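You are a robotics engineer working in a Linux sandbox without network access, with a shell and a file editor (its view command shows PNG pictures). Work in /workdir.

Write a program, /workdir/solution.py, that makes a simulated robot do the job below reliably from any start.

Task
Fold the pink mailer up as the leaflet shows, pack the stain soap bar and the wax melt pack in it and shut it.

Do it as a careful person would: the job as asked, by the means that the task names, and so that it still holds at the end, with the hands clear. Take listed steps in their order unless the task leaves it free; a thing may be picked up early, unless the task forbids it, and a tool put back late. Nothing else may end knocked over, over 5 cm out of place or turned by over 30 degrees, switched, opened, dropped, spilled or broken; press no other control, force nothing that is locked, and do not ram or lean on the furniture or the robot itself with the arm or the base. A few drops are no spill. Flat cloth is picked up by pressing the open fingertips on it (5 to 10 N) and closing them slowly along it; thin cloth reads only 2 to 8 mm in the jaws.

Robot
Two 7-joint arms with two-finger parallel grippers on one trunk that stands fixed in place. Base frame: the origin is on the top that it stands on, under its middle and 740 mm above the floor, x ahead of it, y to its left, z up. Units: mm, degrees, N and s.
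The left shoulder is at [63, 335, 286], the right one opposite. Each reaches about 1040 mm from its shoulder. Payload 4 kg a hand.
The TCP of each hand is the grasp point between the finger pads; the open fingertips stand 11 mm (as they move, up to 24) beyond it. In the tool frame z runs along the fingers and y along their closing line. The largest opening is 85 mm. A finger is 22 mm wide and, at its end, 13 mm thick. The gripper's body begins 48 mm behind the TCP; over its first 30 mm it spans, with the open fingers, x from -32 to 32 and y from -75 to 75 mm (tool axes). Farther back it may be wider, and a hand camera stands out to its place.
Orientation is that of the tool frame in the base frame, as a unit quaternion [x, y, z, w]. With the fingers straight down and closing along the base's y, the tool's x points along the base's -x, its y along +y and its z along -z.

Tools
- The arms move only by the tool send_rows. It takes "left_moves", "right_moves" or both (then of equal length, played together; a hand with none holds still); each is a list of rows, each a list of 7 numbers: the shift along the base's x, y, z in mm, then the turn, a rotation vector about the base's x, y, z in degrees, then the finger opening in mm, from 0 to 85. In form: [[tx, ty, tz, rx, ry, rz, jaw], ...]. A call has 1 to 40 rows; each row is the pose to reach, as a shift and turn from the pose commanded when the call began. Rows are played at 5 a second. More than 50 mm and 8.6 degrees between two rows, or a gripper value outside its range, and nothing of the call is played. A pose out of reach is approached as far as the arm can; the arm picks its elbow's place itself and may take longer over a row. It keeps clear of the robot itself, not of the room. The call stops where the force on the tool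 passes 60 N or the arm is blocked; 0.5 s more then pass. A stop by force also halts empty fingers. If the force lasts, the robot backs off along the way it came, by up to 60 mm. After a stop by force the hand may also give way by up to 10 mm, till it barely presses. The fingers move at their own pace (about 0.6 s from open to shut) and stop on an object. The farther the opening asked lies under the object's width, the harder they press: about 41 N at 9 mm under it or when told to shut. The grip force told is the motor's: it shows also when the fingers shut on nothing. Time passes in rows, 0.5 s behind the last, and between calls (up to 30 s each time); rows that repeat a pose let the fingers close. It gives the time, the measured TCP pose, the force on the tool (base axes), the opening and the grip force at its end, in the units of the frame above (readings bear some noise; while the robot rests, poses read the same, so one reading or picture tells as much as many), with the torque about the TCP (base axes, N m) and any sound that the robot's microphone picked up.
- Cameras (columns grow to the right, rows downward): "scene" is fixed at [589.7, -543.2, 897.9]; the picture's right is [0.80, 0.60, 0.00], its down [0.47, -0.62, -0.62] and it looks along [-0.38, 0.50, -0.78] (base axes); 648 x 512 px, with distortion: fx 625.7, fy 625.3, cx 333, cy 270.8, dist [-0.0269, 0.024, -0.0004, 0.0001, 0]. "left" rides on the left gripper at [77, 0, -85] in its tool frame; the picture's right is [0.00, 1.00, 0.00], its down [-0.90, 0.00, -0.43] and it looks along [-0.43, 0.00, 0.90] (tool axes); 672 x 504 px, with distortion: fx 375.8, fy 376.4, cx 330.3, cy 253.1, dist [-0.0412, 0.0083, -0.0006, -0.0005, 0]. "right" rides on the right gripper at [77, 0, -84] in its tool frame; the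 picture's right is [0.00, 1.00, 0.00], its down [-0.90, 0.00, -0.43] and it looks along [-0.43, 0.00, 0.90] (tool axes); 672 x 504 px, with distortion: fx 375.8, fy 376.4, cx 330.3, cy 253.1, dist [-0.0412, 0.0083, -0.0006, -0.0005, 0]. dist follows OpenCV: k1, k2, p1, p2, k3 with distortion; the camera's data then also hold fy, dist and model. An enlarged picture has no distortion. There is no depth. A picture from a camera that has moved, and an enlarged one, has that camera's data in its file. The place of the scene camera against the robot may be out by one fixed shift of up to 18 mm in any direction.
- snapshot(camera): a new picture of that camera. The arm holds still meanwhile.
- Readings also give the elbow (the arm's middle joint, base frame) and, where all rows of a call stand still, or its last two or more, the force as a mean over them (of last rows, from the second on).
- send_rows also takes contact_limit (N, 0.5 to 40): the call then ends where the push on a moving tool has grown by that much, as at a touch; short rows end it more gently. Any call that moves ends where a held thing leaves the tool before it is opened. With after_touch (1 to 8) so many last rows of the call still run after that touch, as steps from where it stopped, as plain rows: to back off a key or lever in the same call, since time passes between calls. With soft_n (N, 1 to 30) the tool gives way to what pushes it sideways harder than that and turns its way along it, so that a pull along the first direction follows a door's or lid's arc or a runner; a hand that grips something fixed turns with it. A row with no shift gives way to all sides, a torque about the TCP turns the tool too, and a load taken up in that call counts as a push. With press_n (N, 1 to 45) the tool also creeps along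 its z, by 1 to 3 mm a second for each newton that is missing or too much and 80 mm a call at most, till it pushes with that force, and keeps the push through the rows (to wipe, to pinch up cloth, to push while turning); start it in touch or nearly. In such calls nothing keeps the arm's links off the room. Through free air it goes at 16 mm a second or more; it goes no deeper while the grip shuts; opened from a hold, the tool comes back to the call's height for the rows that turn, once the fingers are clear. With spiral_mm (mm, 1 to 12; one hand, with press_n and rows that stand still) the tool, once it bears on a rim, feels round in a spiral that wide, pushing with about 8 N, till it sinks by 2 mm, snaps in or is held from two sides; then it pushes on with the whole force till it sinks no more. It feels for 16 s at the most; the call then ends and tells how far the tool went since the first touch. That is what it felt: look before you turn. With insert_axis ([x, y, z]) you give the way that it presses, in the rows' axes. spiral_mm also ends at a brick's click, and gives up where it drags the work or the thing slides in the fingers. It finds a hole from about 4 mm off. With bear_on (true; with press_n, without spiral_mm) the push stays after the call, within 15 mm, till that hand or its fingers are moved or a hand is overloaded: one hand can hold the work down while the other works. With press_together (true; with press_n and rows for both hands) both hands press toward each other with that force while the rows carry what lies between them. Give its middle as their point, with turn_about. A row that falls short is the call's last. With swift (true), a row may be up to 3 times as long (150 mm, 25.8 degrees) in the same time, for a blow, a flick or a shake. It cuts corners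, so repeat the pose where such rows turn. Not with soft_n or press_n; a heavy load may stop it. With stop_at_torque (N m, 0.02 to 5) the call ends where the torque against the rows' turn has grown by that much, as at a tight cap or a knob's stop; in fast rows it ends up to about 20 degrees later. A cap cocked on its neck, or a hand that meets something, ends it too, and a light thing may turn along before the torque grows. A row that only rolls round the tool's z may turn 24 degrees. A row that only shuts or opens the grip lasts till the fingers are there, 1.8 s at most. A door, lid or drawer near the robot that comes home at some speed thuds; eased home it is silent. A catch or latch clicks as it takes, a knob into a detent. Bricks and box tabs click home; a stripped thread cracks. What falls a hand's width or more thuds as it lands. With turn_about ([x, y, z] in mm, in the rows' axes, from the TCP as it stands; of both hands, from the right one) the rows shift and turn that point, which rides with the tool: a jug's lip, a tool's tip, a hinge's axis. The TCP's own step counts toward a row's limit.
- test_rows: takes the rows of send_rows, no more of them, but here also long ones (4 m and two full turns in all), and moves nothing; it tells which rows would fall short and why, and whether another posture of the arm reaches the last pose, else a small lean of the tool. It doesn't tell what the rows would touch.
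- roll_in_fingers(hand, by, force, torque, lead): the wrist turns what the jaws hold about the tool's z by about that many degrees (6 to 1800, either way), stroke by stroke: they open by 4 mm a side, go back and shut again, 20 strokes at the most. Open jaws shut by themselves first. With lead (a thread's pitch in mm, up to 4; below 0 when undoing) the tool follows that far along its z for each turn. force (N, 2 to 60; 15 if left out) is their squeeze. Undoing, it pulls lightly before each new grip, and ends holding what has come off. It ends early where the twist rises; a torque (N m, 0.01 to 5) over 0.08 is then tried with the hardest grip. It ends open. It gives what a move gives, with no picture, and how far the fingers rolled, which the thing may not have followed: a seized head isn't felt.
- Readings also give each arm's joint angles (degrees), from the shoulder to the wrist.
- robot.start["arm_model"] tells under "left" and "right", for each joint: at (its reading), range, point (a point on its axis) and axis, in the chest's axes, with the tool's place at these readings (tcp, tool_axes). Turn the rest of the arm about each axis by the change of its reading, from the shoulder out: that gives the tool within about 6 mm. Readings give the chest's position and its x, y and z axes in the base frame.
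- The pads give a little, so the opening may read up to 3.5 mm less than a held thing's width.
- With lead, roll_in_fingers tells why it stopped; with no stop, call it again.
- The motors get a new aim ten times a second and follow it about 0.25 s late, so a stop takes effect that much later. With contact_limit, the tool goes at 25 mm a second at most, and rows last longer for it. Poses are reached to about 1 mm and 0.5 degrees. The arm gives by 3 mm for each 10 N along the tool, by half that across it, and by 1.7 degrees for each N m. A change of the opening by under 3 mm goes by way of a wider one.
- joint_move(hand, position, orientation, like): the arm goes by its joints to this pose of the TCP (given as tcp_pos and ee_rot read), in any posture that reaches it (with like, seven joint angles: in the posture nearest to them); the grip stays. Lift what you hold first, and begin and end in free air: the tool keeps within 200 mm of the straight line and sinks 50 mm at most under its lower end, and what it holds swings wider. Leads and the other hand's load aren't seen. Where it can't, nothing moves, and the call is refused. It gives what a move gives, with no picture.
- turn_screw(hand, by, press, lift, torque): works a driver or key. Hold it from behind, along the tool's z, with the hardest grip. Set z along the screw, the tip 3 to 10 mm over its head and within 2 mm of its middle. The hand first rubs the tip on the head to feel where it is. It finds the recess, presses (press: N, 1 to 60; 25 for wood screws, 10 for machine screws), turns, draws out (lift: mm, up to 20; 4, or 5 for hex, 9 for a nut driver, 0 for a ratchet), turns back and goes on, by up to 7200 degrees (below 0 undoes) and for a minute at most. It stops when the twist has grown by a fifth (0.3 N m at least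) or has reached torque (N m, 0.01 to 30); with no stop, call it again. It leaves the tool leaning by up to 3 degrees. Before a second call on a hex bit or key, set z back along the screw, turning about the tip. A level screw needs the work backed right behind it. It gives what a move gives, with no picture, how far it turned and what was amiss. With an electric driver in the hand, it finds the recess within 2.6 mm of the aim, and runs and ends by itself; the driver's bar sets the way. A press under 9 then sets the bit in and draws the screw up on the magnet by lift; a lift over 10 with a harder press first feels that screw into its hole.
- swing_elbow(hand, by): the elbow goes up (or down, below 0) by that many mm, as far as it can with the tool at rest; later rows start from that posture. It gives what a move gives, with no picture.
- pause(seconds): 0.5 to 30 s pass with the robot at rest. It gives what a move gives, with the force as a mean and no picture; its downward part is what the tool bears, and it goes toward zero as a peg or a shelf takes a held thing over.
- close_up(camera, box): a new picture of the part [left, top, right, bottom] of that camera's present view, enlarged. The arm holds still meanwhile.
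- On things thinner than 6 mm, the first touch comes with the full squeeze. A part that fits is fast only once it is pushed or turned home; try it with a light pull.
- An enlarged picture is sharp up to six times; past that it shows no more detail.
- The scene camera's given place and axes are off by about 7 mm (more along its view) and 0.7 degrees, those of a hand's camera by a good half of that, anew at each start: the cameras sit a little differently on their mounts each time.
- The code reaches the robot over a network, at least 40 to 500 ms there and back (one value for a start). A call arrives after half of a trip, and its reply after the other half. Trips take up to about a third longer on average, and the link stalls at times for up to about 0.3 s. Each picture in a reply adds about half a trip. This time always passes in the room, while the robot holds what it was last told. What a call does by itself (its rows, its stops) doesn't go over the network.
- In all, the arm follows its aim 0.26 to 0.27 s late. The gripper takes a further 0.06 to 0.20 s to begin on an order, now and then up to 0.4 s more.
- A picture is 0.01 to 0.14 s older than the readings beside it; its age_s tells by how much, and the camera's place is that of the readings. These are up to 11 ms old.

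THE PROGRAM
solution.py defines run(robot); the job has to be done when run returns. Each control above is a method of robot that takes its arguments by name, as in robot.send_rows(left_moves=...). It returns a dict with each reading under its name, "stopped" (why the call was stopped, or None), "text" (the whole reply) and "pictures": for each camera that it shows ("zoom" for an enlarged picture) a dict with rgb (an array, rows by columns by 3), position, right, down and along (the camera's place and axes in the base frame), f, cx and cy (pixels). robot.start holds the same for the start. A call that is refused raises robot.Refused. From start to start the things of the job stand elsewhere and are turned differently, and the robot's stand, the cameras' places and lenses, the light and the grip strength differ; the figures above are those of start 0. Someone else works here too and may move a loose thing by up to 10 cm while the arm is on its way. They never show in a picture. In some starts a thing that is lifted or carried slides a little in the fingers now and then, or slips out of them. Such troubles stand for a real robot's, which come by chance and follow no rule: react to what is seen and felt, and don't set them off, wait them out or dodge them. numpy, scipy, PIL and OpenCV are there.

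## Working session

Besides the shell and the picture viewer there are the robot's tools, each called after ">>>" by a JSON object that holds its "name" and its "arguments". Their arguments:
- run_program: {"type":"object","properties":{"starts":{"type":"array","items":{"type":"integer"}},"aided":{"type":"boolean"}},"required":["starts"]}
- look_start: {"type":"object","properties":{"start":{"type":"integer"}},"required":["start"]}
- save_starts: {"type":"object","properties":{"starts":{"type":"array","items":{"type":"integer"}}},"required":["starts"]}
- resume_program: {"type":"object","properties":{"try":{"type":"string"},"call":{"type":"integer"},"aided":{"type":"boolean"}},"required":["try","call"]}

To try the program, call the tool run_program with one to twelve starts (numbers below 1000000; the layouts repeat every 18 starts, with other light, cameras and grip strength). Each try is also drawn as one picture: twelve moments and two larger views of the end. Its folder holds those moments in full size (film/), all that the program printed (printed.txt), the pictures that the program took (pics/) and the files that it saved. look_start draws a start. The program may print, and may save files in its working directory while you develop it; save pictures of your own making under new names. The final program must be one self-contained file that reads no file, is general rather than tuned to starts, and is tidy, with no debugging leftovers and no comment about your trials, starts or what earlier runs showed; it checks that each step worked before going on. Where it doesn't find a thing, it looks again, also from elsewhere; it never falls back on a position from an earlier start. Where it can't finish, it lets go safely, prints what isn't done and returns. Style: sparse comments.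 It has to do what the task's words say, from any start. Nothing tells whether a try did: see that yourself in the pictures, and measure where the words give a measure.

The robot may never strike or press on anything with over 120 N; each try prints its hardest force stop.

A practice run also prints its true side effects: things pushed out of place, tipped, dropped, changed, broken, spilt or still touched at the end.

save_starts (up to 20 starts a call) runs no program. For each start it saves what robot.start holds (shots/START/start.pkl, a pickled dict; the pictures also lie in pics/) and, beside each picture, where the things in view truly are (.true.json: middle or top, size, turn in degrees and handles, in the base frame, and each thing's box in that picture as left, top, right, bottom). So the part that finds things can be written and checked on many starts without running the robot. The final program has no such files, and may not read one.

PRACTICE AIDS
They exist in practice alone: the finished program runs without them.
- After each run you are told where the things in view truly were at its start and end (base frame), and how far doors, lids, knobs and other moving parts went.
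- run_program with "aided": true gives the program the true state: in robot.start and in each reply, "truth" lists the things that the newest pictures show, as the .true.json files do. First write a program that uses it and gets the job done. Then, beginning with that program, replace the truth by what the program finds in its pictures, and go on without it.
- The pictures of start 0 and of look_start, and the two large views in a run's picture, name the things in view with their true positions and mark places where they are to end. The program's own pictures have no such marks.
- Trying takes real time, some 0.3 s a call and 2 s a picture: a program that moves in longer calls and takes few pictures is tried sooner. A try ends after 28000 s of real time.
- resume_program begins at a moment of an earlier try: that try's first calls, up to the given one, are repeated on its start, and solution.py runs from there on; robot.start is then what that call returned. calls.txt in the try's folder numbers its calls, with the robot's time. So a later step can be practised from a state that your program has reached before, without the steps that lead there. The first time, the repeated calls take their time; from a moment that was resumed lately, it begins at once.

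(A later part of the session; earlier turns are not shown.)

```bash
cd /workdir && cp solution_096.py solution.py && for n in 216 2 7 14 163 0; do echo "=== $n"; grep -E "GRASP|CORNER|LETGO|FAILED|CRASH|passed its limit|blocked|thud|== #.*(green|purple)" runs/098_start$n/log.txt | cut -c1-150 | tail -28; done
```

```text
=== 216
  == #73 green [90,199,188] q1.00 s0.3 err[-1.1,0.3] 0.3 tilt0 
  == #73 purple [199,-400,311] q1.00 s0.4 err[0.6,-0.1] -0.2 tilt0 
   GRASP green [ 90. 199. 188.] 107 left [180.  40.   0.   0.   0.]
  == #75 green [-149,197,187] q0.00 s10.0 err[-228.5,-66.2] 3.8 tilt0 
  == #80 green [70,297,180] q0.96 s0.8 err[-0.7,0.4] -0.5 tilt0 
   GRASP green [ 70. 297. 180.] 1224 left [180.  40.   0. -28. -18.]
LETGO 88 the left hand did not get to its place (out of reach) ['clear', 'park', 'pick', 'travel', 'require']
  == #100 green [71,298,180] q0.97 s0.6 err[-0.4,0.7] 0.3 tilt0 
   GRASP green [ 71. 298. 180.] 1238 left [180.  40.   0. -28. -18.]
LETGO 108 the left hand did not get to its place (out of reach) ['clear', 'park', 'pick', 'travel', 'require']
  == #120 green [70,298,180] q0.97 s0.7 err[-0.5,0.5] 0.1 tilt0 
   GRASP green [ 70. 298. 180.] 1238 left [180.  40.   0. -28. -18.]
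LETGO 128 the left hand did not get to its place (out of reach) ['clear', 'park', 'pick', 'travel', 'require']
  == #140 green [71,298,180] q0.97 s0.7 err[-0.4,0.7] 0.2 tilt0 
   GRASP green [ 71. 298. 180.] 1232 left [180.  40.   0. -28. -18.]
FAILED the left hand did not get to its place (out of reach)
LETGO 148 the left hand did not get to its place (out of reach) ['steps', 'handle', 'handle', 'logged', 'clear', 'park', 'pick', 'travel', 'require']
=== 2
  == #69 green [82,577,343] q1.00 s0.4  
  == #69 purple [121,-31,249] q0.87 s0.4 err[0.5,-0.4] 0.5 tilt0 
   GRASP green [ 82. 577. 343.] 420 left [ 0. 35.  0. 28. 18.]
  == #71 green [78,578,343] q0.99 s0.7 err[2.2,1.3] 0.1 tilt0 
LETGO 75 the stain soap bar was not caught ['corner', 'pick', 'require']
  == #87 green [79,574,350] q0.98 s0.7 err[0.4,2.0] -0.6 tilt0 
   GRASP green [ 79. 574. 350.] 420 left [ 0. 35.  0. 28. 18.]
  == #89 green [77,576,351] q0.99 s0.7 err[2.8,0.8] 0.2 tilt0 
CORNER [ 55. 424.  24.] 23 92
  == #108 green [80,235,315] q0.00 s10.0  
  == #108 green [80,235,315] q0.00 s10.0  
  == #108 green [520,60,235] q0.00 s10.0  
  == #114 green [55,427,193] q0.98 s0.6 err[-1.2,1.8] 0.8 tilt0 
   GRASP green [ 55. 427. 193.] 405 left [180.  35.   0. -28.  18.]
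  == #116 green [50,426,193] q0.98 s0.7 err[2.9,1.3] 0.6 tilt0 
  == #127 green [40,477,265] q0.98 s0.7 err[4.4,1.5] -0.7 tilt0 
   GRASP purple [121. -31. 249.] 434 left [180.  35.   0. -28. -18.]
  == #134 purple [120,-35,249] q0.98 s0.6 err[4.5,-0.5] -0.1 tilt0 
LETGO 138 the left hand was stopped (stopped in row 2 (left hand): the held thing left the tool; the commanded ['corner', 'pick', 'move', 'require']
  == #152 purple [115,-29,235] q0.91 s0.5 err[-1.7,-1.3] 0.1 tilt0 
   GRASP purple [115. -29. 235.] 434 left [180.  35.   0. -28. -18.]
  == #154 purple [112,-34,234] q0.98 s0.6 err[4.3,-0.7] -0.7 tilt0 
CORNER [-30. 331.  73.] 27 92
  == #175 purple [-31,335,257] q0.95 s0.7 err[2.8,-0.4] -0.6 tilt0 
   GRASP purple [-31. 335. 257.] 381 left [ 0. 35. -8. 28.  0.]
  == #186 purple [-31,335,258] q0.98 s0.7 err[3.2,-0.1] -0.1 tilt0 
  == #205 purple [166,540,179] q0.98 s0.7 err[3.9,-0.5] 0.4 tilt0 
=== 7
  == #69 green [143,-220,202] q1.00 s0.3 err[-0.5,-0.6] 0.1 tilt0 
  == #69 purple [239,475,351] q0.85 s0.6 err[-1.0,5.4] 0.1 tilt0 
   GRASP green [ 143. -220.  202.] 412 right [180.  35.   0. -28.  18.]
  == #71 green [144,-221,202] q0.98 s0.6 err[-0.4,0.6] 0.3 tilt0 
CORNER [ 143. -377.  223.] 26 92
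  == #87 green [-15,-360,315] q0.00 s10.0  
  == #87 green [655,855,275] q0.00 s10.0  
  == #87 green [-15,-360,315] q0.00 s10.0  
  == #91 green [136,-375,214] q0.98 s0.7 err[-1.1,-0.0] -0.4 tilt0 
   GRASP green [ 136. -375.  214.] 226 right [180.  35.   0. -28.   0.]
  == #93 green [136,-376,214] q0.98 s0.6 err[-0.8,0.9] -0.2 tilt0 
  == #107 green [546,-275,31] q0.98 s0.6 err[0.7,0.0] -0.6 tilt0 
   GRASP purple [239. 475. 351.] 7316 left [  0.  35.  -8.  28. -18.]
  == #109 purple [236,474,351] q0.89 s0.7 err[-3.5,3.9] -0.2 tilt0 
LETGO 113 the wax melt pack was not caught ['corner', 'pick', 'require']
  == #125 purple [234,477,347] q0.97 s0.6 err[-1.4,0.2] 0.2 tilt0 
   GRASP purple [234. 477. 347.] 5793 left [  0.  35.  -8.  28. -18.]
  == #127 purple [234,481,346] q0.83 s0.7 err[-2.5,4.5] -1.4 tilt0 
LETGO 131 the wax melt pack was not caught ['corner', 'pick', 'require']
  == #145 purple [231,481,343] q0.91 s0.6 err[-1.6,-1.9] 0.6 tilt0 
   GRASP purple [231. 481. 343.] 4031 left [  0.  35.  -8.  28. -18.]
  == #147 purple [232,487,341] q0.85 s0.7 err[-2.8,4.7] -1.3 tilt0 
CORNER [153. 356. 298.] 1326 94
  == #161 purple [144,356,315] q0.97 s2.5 err[-4.1,0.1] 4.6 tilt4 
   GRASP purple [144. 356. 315.] 225 left [ 0. 35.  0. 28.  0.]
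  == #163 purple [144,356,309] q0.98 s0.6 err[-4.0,-0.1] -0.8 tilt4 
  == #176 purple [152,483,16] q0.81 s0.7 err[-2.7,-1.6] 0.6 tilt0 
=== 14
  == #65 green [656,528,297] q1.00 s0.3 err[1.1,-0.4] 0.3 tilt0 
  == #65 purple [175,-29,192] q0.99 s0.4 err[-0.8,0.3] 0.0 tilt0 
   GRASP green [656. 528. 297.] 828 left [ 0. 35. -8. 28. 18.]
  == #67 green [656,530,298] q0.99 s0.6 err[2.4,-0.9] 0.8 tilt0 
CORNER [149. 301. 271.] 32 93
  == #93 green [158,301,255] q0.99 s0.6 err[1.0,0.3] 0.2 tilt0 
   GRASP green [158. 301. 255.] 406 left [ 0. 35.  0. 28. 18.]
  == #96 green [159,302,255] q0.98 s0.6 err[2.1,-0.2] 0.2 tilt0 
  == #110 green [57,232,300] q0.99 s0.6 err[1.6,-1.0] -0.5 tilt0 
   GRASP purple [175. -29. 192.] 435 right [180.  35.   0. -28. -18.]
  == #113 purple [139,-99,202] q0.98 s0.9 err[-0.8,3.9] -0.6 tilt0 
   GRASP purple [139. -99. 202.] 424 right [180.  35.   0. -28. -18.]
  == #115 purple [134,-107,203] q0.98 s0.7 err[-4.5,1.5] -0.7 tilt0 
CORNER [ 139. -280.  286.] 25 92
  == #131 purple [139,-277,293] q0.98 s1.6 err[3.3,3.2] 0.1 tilt0 
   GRASP purple [ 139. -277.  293.] 321 right [180.  40.   0. -28.   0.]
  == #133 purple [145,-282,293] q0.96 s0.8 err[-3.3,-1.0] -0.2 tilt0 
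  == #144 purple [121,-192,245] q0.87 s0.8 err[-4.1,-0.1] -0.9 tilt0 
=== 163
  == #69 green [220,-491,350] q0.99 s0.5 err[0.4,-0.0] -0.5 tilt0 
  == #69 purple [95,-655,295] q0.00 s10.0 err[633.1,601.2] 63.0 tilt0 
  == #78 purple [12,214,232] q0.98 s0.9 err[-0.7,1.1] 0.3 tilt0 
   GRASP purple [ 12. 214. 232.] 63 left [ 0. 25.  0.  0.  0.]
  == #80 purple [10,216,232] q0.98 s0.5 err[-1.0,-1.4] -0.0 tilt0 
  == #100 purple [437,509,182] q0.98 s0.5 err[-0.5,-0.8] -0.4 tilt0 
  == #485 green [218,-492,350] q0.98 s0.5 err[2.0,1.0] -0.0 tilt0 
  == #501 green [214,-72,192] q0.80 s0.6 err[10.2,1.4] 0.0 tilt0 
  == #505 purple [438,509,182] q0.98 s0.5 err[-0.5,-0.9] -0.4 tilt0 
  == #526 purple [204,-9,189] q0.87 s0.6 err[-7.9,-0.1] -0.0 tilt0 
=== 0
  == #71 green [90,199,188] q1.00 s0.3 err[-0.7,0.1] 0.2 tilt0 
  == #71 purple [199,-400,311] q0.98 s0.4 err[0.4,-0.6] 0.1 tilt0 
  == #367 green [88,199,188] q0.98 s0.5 err[-3.0,0.1] 0.2 tilt0 
LETGO 371 the stain soap bar was not caught ['pack', 'pick', 'require']
  == #383 green [76,116,191] q0.77 s0.6 err[-0.5,1.1] 0.2 tilt0 
  == #385 green [75,115,191] q0.98 s0.5 err[-2.2,-0.1] 0.2 tilt0 
  == #401 green [294,-43,180] q0.75 s0.4 err[-3.0,-0.2] 0.4 tilt0 
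  == #403 purple [198,-398,311] q0.94 s0.5 err[3.0,-1.1] 0.2 tilt0 
  == #419 purple [286,19,179] q0.75 s0.6 err[13.2,-1.2] -0.5 tilt0 
```

View /workdir/runs/098_start216/film.png

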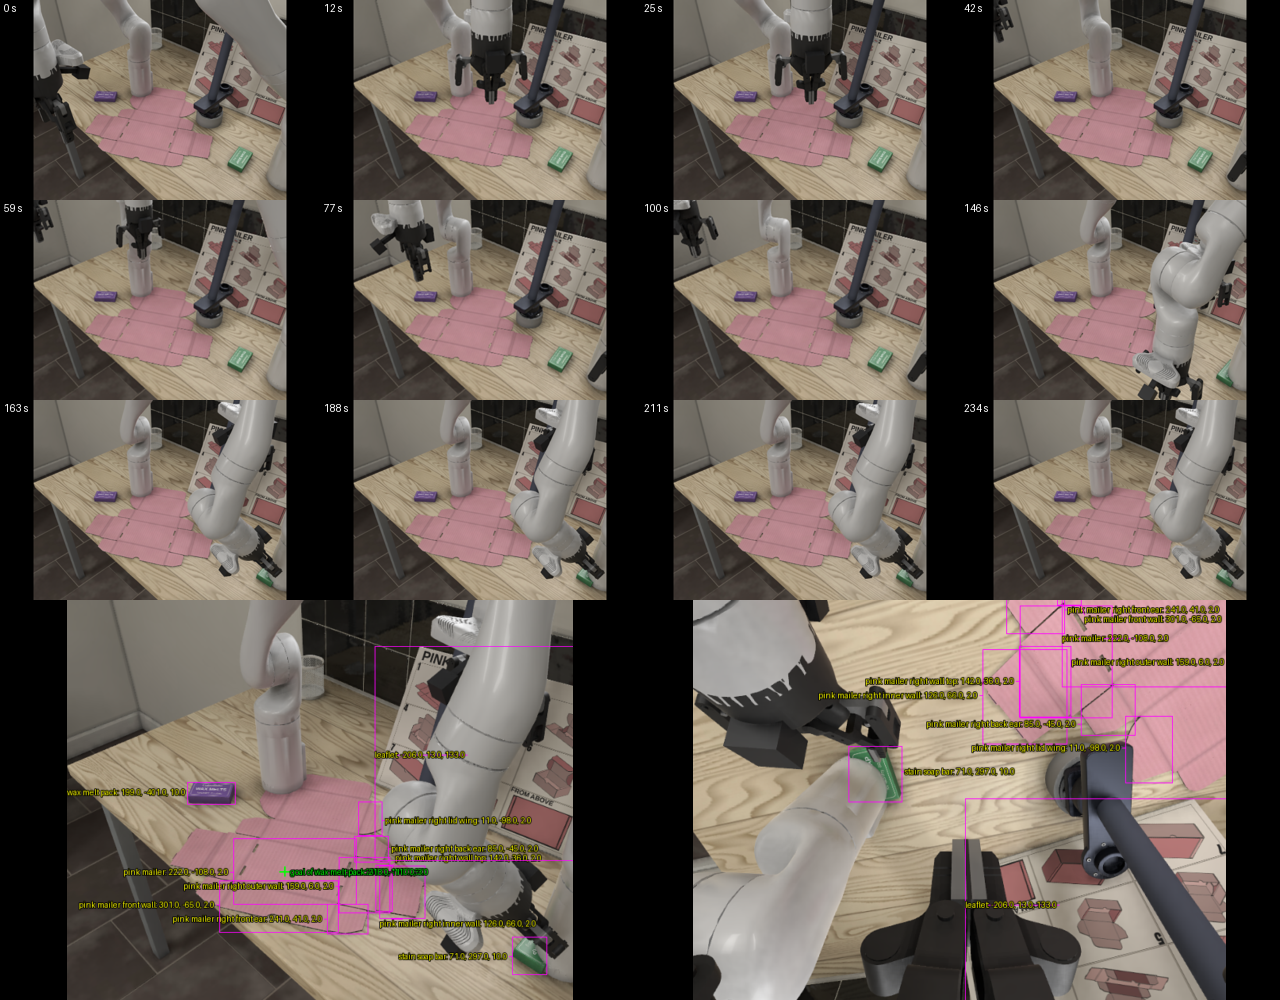

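```bash
cd /workdir && cp src_ctx19/* src/ && cmp solution.py runs/096_start200/solution.py && cmp solution.py runs/097_start217/solution.py && echo "identical to the tested file" && grep -cE "truth|pickle|Dbg|open\(\"" solution.py
```

```text
identical to the tested file
0
```

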